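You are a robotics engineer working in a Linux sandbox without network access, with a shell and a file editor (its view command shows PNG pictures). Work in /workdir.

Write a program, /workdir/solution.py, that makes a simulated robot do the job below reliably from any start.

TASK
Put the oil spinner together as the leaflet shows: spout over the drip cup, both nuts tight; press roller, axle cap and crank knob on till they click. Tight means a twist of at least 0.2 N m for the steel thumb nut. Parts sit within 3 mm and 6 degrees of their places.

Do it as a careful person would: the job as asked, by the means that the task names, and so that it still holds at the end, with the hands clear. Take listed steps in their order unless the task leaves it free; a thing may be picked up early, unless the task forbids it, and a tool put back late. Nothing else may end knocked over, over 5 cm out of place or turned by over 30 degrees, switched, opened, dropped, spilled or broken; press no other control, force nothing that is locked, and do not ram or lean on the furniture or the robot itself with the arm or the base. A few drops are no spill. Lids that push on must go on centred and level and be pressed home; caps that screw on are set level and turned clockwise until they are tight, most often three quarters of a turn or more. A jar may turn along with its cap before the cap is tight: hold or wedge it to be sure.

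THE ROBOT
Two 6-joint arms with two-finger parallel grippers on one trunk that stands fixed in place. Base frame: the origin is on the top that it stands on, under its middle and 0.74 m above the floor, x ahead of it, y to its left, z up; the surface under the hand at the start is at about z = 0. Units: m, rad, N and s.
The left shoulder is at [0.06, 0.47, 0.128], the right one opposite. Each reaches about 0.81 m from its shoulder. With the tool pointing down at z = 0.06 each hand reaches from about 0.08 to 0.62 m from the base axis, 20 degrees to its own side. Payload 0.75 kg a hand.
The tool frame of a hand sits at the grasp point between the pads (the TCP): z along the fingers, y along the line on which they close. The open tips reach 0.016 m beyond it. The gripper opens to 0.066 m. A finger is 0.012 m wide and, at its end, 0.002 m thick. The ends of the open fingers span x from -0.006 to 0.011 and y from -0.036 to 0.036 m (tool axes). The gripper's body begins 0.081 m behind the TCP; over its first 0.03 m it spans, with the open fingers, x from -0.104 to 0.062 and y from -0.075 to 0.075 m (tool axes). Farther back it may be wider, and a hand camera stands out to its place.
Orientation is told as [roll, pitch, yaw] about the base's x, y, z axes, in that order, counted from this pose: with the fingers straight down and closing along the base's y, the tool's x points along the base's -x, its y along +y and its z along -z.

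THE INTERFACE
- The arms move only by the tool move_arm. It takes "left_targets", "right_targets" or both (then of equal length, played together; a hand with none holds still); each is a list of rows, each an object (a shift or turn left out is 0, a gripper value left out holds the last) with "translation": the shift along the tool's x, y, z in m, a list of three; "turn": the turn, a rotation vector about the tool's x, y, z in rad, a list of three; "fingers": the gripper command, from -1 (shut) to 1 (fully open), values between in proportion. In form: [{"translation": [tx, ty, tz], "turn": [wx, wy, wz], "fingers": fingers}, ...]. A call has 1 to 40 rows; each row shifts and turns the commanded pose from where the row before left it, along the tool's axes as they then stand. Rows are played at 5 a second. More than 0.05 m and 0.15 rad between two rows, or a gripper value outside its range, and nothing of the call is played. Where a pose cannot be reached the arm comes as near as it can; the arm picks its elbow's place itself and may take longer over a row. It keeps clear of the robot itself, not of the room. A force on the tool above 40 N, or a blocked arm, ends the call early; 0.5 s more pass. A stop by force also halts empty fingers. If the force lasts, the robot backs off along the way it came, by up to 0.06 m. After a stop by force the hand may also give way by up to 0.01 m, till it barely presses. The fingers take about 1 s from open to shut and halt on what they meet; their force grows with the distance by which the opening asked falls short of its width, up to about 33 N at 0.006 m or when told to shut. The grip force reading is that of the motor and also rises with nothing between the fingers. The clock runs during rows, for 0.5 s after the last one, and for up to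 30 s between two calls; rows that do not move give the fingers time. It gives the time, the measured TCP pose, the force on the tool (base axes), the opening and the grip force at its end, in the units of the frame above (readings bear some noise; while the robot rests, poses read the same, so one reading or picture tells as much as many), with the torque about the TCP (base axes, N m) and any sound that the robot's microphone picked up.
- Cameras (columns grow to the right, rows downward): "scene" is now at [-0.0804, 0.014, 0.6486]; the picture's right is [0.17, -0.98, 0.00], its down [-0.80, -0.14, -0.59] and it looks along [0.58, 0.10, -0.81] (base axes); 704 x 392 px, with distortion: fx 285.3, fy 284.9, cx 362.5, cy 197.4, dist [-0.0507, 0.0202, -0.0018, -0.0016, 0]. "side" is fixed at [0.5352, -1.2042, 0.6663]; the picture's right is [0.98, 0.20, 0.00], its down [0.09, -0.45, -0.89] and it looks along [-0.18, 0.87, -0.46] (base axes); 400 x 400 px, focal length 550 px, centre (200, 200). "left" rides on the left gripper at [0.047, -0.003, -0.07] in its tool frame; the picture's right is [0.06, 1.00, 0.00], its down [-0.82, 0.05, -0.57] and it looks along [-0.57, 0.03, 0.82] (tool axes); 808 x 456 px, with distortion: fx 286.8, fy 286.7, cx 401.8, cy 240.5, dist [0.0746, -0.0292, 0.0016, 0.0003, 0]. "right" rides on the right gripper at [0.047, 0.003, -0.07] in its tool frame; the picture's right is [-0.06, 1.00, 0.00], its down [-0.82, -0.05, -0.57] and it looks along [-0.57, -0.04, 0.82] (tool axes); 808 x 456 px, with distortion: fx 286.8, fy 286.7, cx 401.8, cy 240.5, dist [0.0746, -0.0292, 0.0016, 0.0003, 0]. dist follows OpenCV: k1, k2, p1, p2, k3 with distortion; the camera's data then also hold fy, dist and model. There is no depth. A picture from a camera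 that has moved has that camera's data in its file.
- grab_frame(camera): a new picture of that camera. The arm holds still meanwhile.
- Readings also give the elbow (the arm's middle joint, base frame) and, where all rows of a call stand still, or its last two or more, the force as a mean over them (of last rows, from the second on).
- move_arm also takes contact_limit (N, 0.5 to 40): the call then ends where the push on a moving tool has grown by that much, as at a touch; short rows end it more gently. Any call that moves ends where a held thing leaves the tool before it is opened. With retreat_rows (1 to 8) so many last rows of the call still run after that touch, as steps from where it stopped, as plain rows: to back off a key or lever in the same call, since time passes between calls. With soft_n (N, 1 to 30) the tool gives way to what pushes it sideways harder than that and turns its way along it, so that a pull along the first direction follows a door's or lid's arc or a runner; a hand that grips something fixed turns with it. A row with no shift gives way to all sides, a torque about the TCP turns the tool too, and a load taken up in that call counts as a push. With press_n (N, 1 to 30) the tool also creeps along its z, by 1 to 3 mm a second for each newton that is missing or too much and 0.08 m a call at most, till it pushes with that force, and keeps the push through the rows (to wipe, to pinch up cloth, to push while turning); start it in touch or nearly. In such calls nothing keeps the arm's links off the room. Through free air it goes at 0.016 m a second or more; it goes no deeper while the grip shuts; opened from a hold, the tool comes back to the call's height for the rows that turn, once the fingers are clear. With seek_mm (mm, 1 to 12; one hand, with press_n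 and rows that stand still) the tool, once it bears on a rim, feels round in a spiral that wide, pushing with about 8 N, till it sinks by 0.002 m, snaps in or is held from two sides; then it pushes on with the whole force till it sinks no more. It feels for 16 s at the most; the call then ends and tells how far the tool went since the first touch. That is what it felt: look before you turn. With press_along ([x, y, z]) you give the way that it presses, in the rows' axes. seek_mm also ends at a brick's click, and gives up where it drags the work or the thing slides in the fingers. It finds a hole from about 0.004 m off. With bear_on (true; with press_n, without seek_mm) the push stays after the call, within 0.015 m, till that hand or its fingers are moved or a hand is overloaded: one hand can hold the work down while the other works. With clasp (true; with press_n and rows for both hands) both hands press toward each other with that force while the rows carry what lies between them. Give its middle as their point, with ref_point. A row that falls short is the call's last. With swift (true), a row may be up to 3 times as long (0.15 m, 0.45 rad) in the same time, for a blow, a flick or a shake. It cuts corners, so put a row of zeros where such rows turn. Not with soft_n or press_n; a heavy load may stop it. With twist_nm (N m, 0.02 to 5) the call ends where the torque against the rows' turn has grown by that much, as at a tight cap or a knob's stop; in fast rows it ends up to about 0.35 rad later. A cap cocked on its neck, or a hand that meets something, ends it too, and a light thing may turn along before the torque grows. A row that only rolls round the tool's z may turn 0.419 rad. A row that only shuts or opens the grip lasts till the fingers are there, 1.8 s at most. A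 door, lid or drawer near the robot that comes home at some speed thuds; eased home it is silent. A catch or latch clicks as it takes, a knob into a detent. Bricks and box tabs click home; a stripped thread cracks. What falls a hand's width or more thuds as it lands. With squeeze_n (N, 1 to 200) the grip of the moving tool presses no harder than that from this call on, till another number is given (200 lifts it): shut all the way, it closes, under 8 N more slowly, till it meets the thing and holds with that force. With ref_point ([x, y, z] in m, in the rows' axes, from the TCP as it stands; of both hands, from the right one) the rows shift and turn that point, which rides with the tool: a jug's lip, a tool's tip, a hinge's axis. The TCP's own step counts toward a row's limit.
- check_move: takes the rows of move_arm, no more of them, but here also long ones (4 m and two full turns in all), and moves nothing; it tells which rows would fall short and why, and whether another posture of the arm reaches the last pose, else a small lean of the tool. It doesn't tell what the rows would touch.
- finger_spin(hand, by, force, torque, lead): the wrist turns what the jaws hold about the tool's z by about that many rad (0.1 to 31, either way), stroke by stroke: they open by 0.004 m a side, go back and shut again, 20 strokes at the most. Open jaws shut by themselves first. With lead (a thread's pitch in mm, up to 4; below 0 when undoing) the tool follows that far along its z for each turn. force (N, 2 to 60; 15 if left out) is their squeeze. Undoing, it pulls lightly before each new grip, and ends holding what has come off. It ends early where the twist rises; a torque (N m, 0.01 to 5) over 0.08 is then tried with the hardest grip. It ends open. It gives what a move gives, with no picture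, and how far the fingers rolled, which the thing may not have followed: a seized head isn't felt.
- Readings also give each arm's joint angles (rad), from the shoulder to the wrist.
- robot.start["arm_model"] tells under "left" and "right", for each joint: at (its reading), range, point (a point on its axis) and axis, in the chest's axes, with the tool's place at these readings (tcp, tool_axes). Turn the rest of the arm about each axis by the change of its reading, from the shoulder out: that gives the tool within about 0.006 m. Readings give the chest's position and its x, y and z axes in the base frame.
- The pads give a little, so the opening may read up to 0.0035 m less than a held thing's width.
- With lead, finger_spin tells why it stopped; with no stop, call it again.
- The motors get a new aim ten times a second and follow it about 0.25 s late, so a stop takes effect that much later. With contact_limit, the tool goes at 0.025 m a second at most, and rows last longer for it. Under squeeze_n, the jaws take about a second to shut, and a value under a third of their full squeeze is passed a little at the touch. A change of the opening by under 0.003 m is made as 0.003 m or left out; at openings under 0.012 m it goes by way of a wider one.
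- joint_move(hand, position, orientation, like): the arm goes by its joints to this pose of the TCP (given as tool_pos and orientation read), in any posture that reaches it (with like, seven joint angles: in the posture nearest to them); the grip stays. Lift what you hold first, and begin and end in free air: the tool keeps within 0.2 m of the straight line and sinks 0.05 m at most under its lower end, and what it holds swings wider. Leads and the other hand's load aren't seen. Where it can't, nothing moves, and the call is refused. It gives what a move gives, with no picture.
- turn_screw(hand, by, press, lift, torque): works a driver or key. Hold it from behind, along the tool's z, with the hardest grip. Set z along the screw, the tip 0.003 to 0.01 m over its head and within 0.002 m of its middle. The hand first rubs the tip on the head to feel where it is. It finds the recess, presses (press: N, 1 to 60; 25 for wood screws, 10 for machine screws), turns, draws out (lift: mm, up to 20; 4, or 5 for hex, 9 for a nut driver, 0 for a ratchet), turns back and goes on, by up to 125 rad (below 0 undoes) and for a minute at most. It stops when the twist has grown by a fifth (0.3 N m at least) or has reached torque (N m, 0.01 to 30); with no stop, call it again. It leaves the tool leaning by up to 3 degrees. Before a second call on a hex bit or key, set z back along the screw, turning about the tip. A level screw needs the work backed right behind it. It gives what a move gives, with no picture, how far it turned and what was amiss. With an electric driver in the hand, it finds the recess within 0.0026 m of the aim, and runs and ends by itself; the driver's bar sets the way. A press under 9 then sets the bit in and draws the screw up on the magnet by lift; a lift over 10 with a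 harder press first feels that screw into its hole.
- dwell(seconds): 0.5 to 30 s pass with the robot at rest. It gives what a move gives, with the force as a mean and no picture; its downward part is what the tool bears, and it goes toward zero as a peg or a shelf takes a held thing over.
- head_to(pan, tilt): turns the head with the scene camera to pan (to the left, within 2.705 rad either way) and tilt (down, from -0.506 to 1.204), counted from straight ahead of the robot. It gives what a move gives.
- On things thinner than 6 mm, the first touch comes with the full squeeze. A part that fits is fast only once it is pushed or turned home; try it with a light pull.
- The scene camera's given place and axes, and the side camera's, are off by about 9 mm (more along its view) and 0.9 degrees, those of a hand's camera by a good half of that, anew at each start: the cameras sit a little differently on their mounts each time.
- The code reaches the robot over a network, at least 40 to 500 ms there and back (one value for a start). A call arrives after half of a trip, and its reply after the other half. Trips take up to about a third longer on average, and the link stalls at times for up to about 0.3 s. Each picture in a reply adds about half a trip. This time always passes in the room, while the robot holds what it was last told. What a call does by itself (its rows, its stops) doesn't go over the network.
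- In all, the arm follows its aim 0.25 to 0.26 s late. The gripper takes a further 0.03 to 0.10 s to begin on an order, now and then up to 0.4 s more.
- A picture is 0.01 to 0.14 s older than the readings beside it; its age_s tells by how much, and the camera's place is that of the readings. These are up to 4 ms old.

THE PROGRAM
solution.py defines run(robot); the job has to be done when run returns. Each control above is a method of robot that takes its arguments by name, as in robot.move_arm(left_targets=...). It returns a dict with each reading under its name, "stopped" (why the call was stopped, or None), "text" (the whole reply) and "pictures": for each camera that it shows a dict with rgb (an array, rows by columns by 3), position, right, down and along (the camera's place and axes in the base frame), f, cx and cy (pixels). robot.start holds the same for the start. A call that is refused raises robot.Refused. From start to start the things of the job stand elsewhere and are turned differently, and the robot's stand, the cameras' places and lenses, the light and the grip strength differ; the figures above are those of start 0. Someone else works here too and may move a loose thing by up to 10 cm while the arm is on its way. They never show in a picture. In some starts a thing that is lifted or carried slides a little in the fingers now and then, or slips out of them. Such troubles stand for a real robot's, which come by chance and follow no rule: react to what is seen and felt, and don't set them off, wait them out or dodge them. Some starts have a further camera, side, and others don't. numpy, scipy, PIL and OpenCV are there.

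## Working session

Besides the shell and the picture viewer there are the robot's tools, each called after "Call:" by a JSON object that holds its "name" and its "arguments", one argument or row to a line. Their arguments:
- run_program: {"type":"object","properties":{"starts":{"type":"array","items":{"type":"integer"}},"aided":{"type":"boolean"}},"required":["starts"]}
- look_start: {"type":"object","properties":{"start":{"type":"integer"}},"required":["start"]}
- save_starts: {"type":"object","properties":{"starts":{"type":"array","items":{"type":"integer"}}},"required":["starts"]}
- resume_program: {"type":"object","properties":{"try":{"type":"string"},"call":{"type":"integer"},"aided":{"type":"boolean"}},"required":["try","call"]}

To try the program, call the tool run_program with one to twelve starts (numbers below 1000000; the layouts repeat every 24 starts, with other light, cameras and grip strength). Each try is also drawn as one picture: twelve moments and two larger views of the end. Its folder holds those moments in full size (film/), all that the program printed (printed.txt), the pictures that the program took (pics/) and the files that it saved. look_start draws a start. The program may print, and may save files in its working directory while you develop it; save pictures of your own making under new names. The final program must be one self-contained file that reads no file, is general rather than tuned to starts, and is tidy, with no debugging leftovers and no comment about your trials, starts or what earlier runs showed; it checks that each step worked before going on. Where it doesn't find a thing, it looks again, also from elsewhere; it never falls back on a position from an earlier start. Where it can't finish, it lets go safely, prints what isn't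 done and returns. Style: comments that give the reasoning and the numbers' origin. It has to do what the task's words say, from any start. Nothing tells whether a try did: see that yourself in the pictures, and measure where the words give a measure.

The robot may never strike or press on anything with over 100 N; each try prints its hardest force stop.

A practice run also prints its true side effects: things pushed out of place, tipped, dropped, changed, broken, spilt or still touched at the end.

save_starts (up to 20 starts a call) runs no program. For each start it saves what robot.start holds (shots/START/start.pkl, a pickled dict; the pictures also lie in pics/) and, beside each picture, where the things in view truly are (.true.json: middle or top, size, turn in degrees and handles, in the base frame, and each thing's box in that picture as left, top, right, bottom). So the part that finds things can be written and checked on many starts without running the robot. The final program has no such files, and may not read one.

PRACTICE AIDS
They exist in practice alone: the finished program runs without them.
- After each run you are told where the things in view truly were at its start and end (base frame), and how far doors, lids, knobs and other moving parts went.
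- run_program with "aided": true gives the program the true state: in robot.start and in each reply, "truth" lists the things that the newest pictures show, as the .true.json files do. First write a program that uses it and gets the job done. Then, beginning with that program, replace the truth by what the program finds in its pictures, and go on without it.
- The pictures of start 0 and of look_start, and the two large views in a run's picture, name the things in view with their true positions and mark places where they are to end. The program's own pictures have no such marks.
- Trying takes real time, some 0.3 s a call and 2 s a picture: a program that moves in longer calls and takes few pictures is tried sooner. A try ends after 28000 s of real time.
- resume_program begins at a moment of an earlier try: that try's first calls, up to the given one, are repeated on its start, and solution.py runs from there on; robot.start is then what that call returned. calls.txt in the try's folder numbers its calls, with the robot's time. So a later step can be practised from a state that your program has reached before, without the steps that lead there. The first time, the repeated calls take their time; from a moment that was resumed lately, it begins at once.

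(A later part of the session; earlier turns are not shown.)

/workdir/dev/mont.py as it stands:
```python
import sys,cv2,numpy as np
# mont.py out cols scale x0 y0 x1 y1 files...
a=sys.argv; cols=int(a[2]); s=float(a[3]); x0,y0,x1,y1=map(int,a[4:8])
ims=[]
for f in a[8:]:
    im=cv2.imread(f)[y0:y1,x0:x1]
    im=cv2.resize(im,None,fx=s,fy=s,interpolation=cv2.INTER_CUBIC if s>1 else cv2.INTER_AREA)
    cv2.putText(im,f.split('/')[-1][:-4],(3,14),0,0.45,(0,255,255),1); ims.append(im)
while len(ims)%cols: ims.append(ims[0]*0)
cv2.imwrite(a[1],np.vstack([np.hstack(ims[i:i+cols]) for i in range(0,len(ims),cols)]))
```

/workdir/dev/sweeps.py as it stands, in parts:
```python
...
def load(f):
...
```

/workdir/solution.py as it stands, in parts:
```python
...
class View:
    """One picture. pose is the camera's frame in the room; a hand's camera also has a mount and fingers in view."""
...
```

View /tmp/m.png

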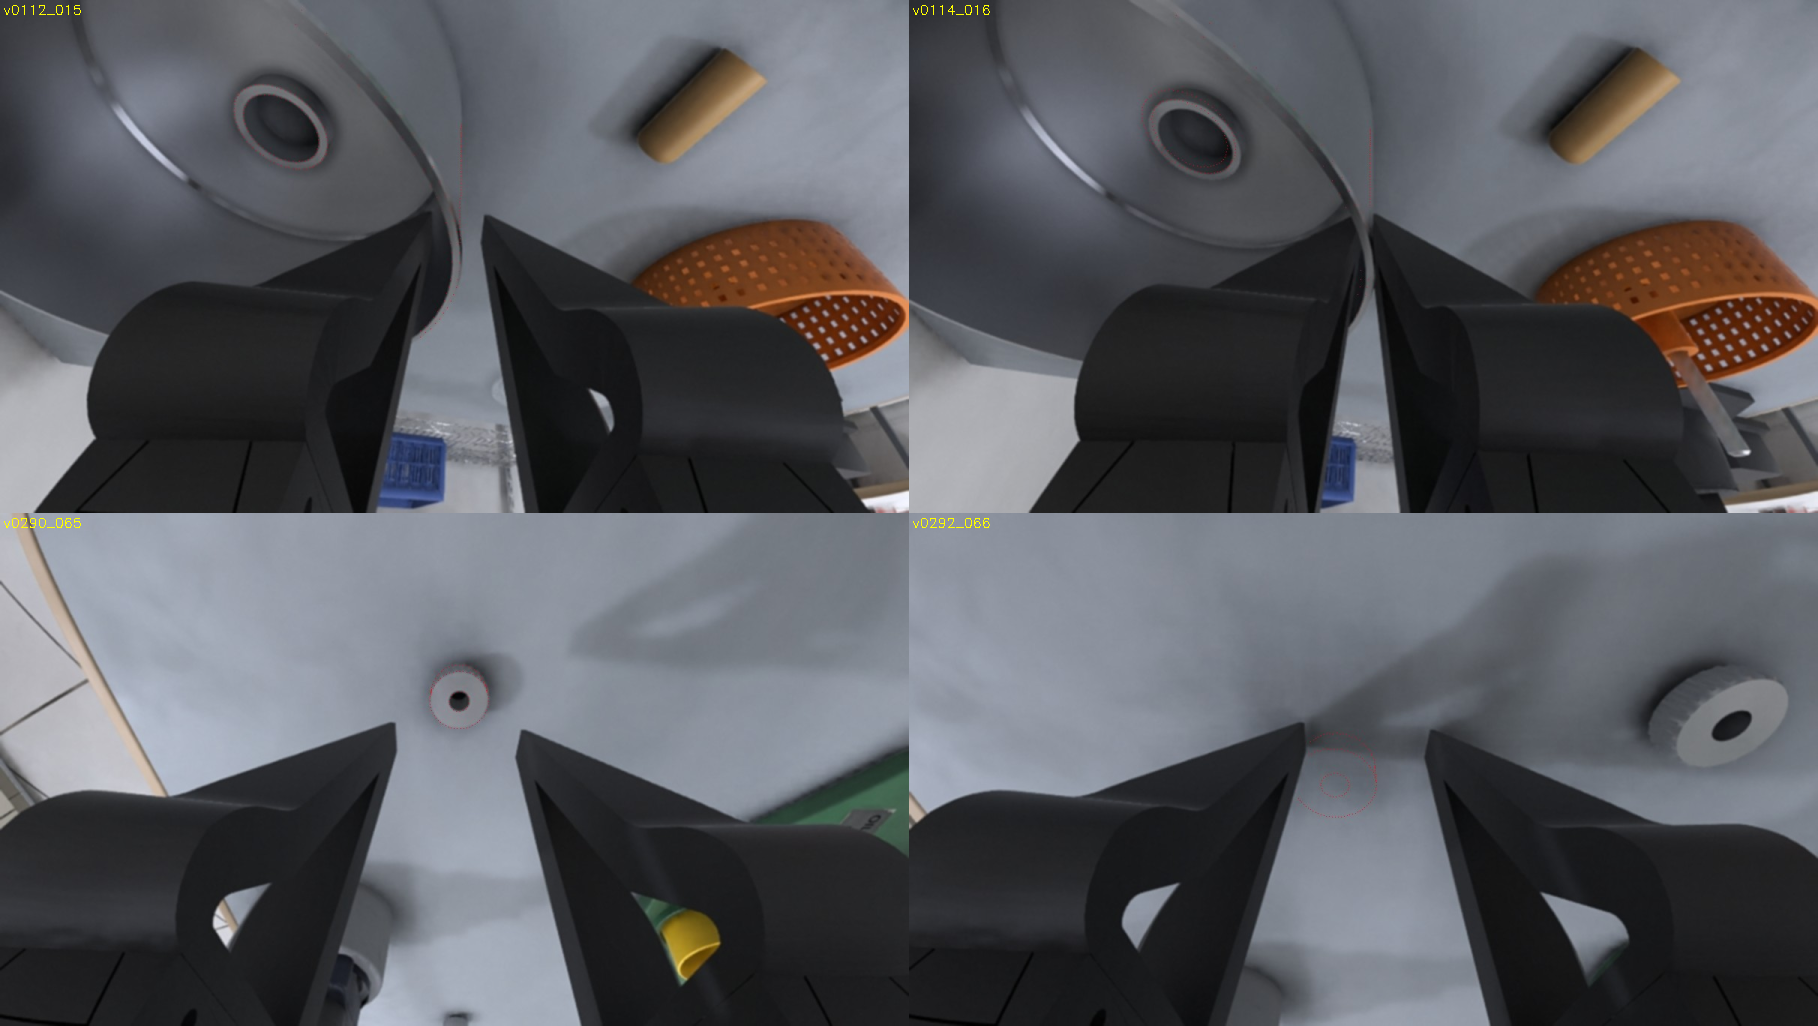

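```bash
cd /workdir; R=runs/023_start10; sed -n '283,292p' $R/log.txt | cut -c1-170; grep -A3 "seated drum" $R/log.txt | cut -c1-150;  grep -B8 "seated drum" $R/log.txt | grep " T " | cut -c1-150; python dev/mont.py /tmp/m.png 2 1.0 300 0 1100 480 $R/v0102_011.jpg $R/v0171_030.jpg $R/v0192_036.jpg $(ls $R/v02[01]*_0{4}*.jpg 2>/dev/null | head -0) $R/$(sed -n '283,289p' $R/log.txt | grep -o 'v0[0-9_]*' | tail -1).jpg
```

```text
      [v0216_044]
gripped bridge bar 35.70 21.90
      T [ 137.58 -428.04   21.  ] tilt 0 yaw -177.00 [0.0, 0.041] B [0.382, -0.017] 2.00  inhand err [3.97 1.01 0.75]
grip bridge bar 0.84 247 [-0.07  0.41  0.06 -3.65  0.02  0.98] free 0.80 0.72 [-0.39 -0.    0.04 -0.29 -0.04  0.19]
      [v0219_045]
      T [-228.23   71.03   90.  ] tilt 1 yaw -91.00 [0.068, 0.111] B [0.382, -0.017] 2.00  inhand err [-1.71 -1.1  -4.74]
slip? bridge bar 0.34 3.34 [-0.2  -1.28  0.11 -0.32 -0.08  4.5 ] 35.70
measure bridge bar 0.88 [ 0.01 -0.41 -0.12]
      [v0227_046]
chain bridge bar 2.32 [('left', np.int64(55))]
seated drum 0.68 218 [ 0.07 -0.07 -0.   -0.44  0.34 -0.38]
      [v0126_018]
      T [  0.01 -11.98  90.  ] tilt 0 yaw 0.00 [0.05, 0.13] B [0.382, -0.017] 2.00 
orient drum [] 0.00
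      T [  0.01 -11.98  90.  ] tilt 0 yaw 0.00 [0.05, 0.13] B [0.382, -0.017] 2.00 
```

View /tmp/m.png

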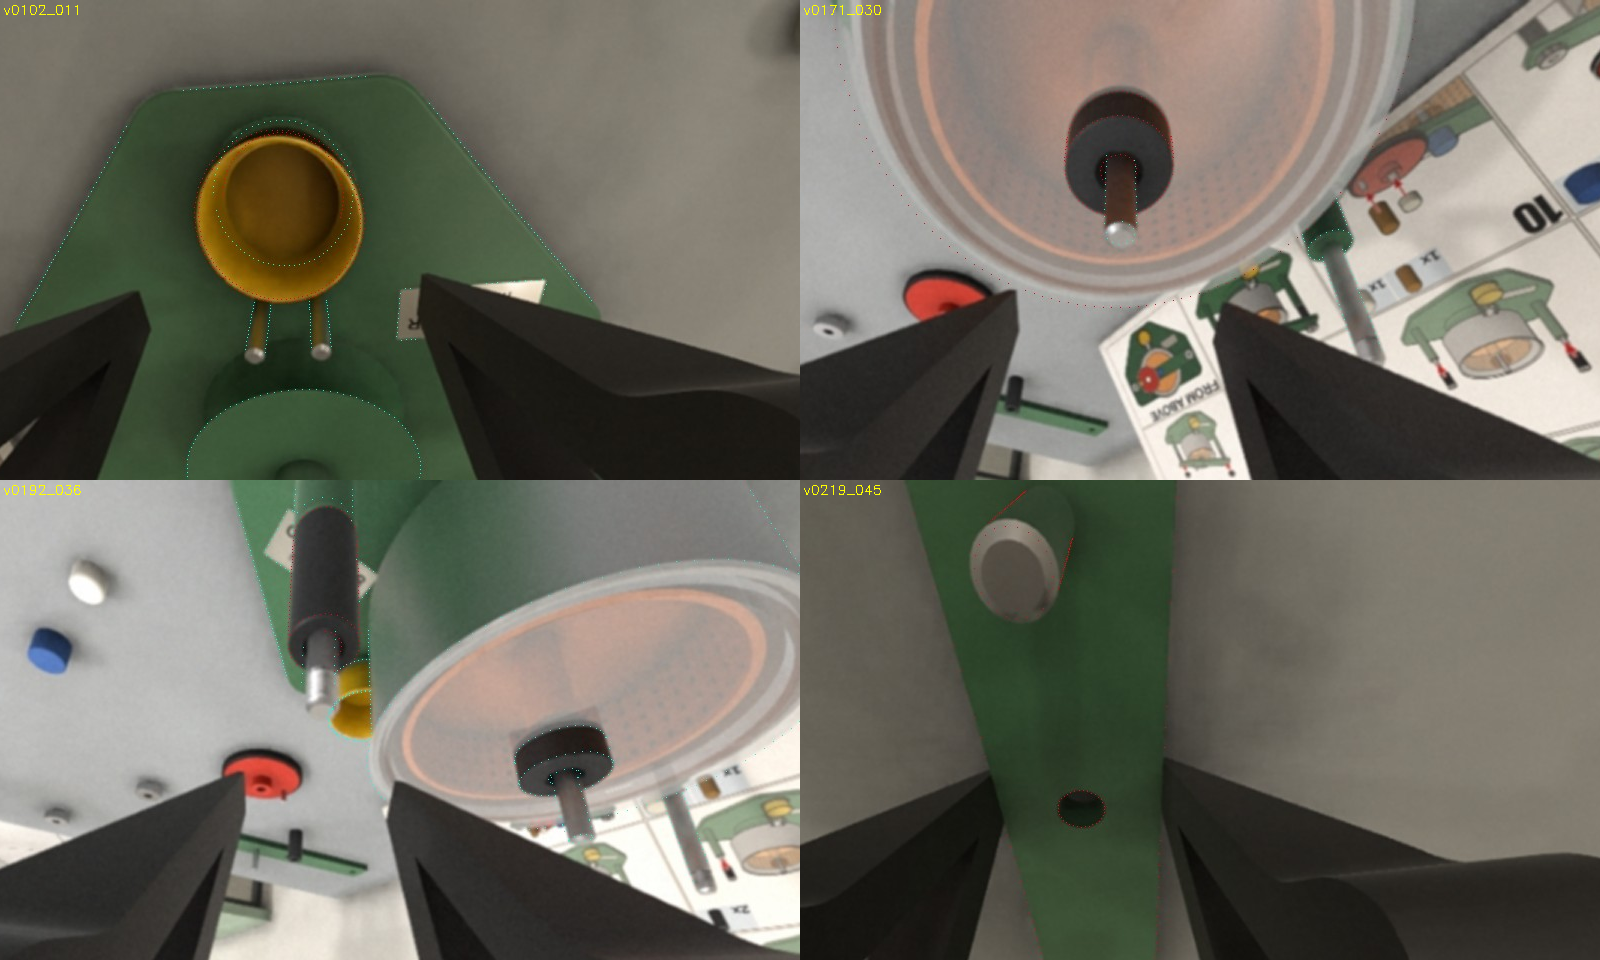

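```bash
cd /workdir; ls runs/023_start10/pics | grep -v json | sed -n '40,52p' | tr '\n' ' '; ls runs/023_start10/pics | wc -l; sed -n '126,130p' runs/023_start10/calls.txt; du -sh runs; df -h /workdir | tail -1
```

```text
107_right.png 109_right.png 111_right.png 115_right.png 117_right.png 124_right.png 128_left.png 130_left.png 132_left.png 134_left.png 139_left.png 141_left.png 151_left.png 216
126 232.9 s grab_frame
127 238.6 s move_arm
128 242.6 s move_arm
129 242.7 s grab_frame
130 247.0 s move_arm
1.1G	runs
/dev/vda        252G  2.7G   79G   4% /
```

```bash
cd /workdir; R=runs/023_start10; n=$(head -129 $R/calls.txt | grep -c grab_frame); echo $n; f=$(ls $R/pics/*.png | grep -v "000_" | sed -n "${n}p"); echo $f; ls $R/pics/*.png | sed -n "$((n-2)),$((n+4))p" | tr '\n' ' '; python dev/mont.py /tmp/m.png 2 0.8 0 0 808 456 $(ls $R/pics/*.png | grep -v "000_" | sed -n "$((n-1)),$((n))p")
```

```text
49
runs/023_start10/pics/154_right.png
runs/023_start10/pics/130_left.png runs/023_start10/pics/132_left.png runs/023_start10/pics/134_left.png runs/023_start10/pics/139_left.png runs/023_start10/pics/141_left.png runs/023_start10/pics/151_left.png runs/023_start10/pics/154_right.png 
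```

View /tmp/m.png

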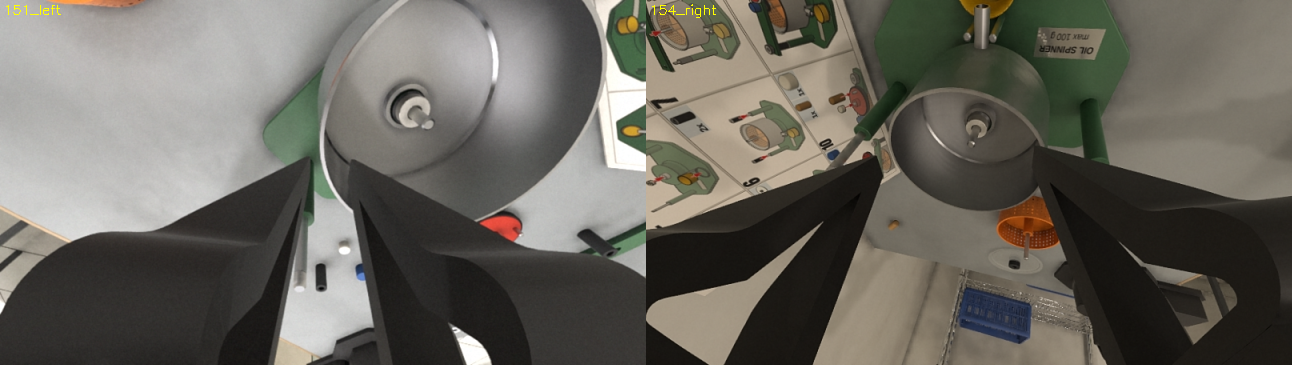

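```bash
cd /workdir; cat > /tmp/grey.py <<'E'
import sys,glob,json;sys.path.insert(0,'/workdir')
import solution as S,numpy as np,cv2
np.set_printoptions(precision=2,suppress=True,linewidth=200)
for run in ('023_start10','023_start0'):
  for side in ('left','right'):
    out=[]
    for f in sorted(glob.glob(f'runs/{run}/pics/*_{side}.png'))[3:]:
        d=json.load(open(f[:-3]+'json'));d['rgb']=cv2.imread(f)[...,::-1];v=S.View(d)
        logs=np.log(v.rgb + 4) @ np.float32([[1 / 3, 1, 0], [1 / 3, -1, -1], [1 / 3, 0, 1]])
        out.append((logs-v.tint)[0,0])
    out=np.array(out);print(run,side,'bright',out[:46,0]);print('   rg',np.percentile(out[:,1],[0,25,50,75,100]),'bg',np.percentile(out[:,2],[0,25,50,75,100]))
E
python /tmp/grey.py; cat runs/023_start10/pics/151_left.json | tr -d '\n ' | cut -c1-500
```

```text
023_start10 left bright [5.12 5.15 5.08 5.13 5.25 5.19 5.14 5.06 5.02 4.92 5.01 5.01 4.76 4.48 4.11 4.25 4.01 4.   4.32 4.15 3.91 3.87 5.25 5.09 5.12 5.08 3.92 3.94 5.02 5.09 5.   4.8  4.08 3.95 5.08 5.07 5.13 4.7  4.39
 3.88 5.08 5.07 5.   4.43 4.26 3.93]
   rg [0.   0.   0.   0.01 0.04] bg [-0.04 -0.02 -0.02 -0.02 -0.01]
023_start10 right bright [4.59 4.55 4.55 4.49 4.78 4.79 4.86 4.87 4.71 4.74 4.86 4.84 4.61 3.92 4.54 4.36 3.9  4.2  4.84 4.71 4.2  4.27 3.63 4.51 4.66 3.79 3.59 3.37 4.76 4.72 4.82 4.78 4.37 4.43 3.63 4.64 4.06 3.99 3.87
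 3.63 3.77 4.04 4.53 3.85 3.62 3.75]
   rg [0.04 0.05 0.05 0.06 0.08] bg [-0.14 -0.11 -0.11 -0.1  -0.1 ]
023_start0 left bright [4.9  4.88 4.9  4.99 4.89 4.97 4.94 5.12 5.   4.92 4.89 4.92 4.91 4.68 3.95 3.75 3.72 4.92 4.68 4.67 4.92 4.71 4.63 4.02 3.94 4.69 4.56 4.22 4.4  4.2  3.98 4.56 4.92 4.46 4.32 5.05 4.92 4.99 3.74
 3.67 3.64 4.85 4.83 4.8  4.82 4.81]
   rg [-0.04 -0.04 -0.04 -0.03 -0.02] bg [0.05 0.06 0.06 0.06 0.07]
023_start0 right bright [4.7  4.74 4.68 4.74 4.76 4.65 4.78 4.71 4.74 4.86 4.76 4.75 3.72 3.56 3.37 3.65 3.71 3.61 4.69 4.6  3.86 4.25 3.36 4.47 4.73 3.46 3.42 3.56 4.01 4.07 3.99 4.06 3.97 3.96 3.98 3.5  3.43 3.31 4.39
 4.43 4.65 4.2  3.59 3.7  4.2  3.82]
   rg [-0.05 -0.05 -0.05 -0.04 -0.03] bg [0.01 0.02 0.03 0.04 0.04]
{"position":[0.356,0.1054,0.2523],"right":[0.7806,-0.6243,0.0294],"down":[-0.5358,-0.6441,0.546],"along":[-0.3219,-0.442,-0.8373],"f":286.8,"cx":401.8,"cy":240.5,"fy":286.7,"dist":[0.0746,-0.0292,0.0016,0.0003,0],"model":"radial","age_s":0.027}
```

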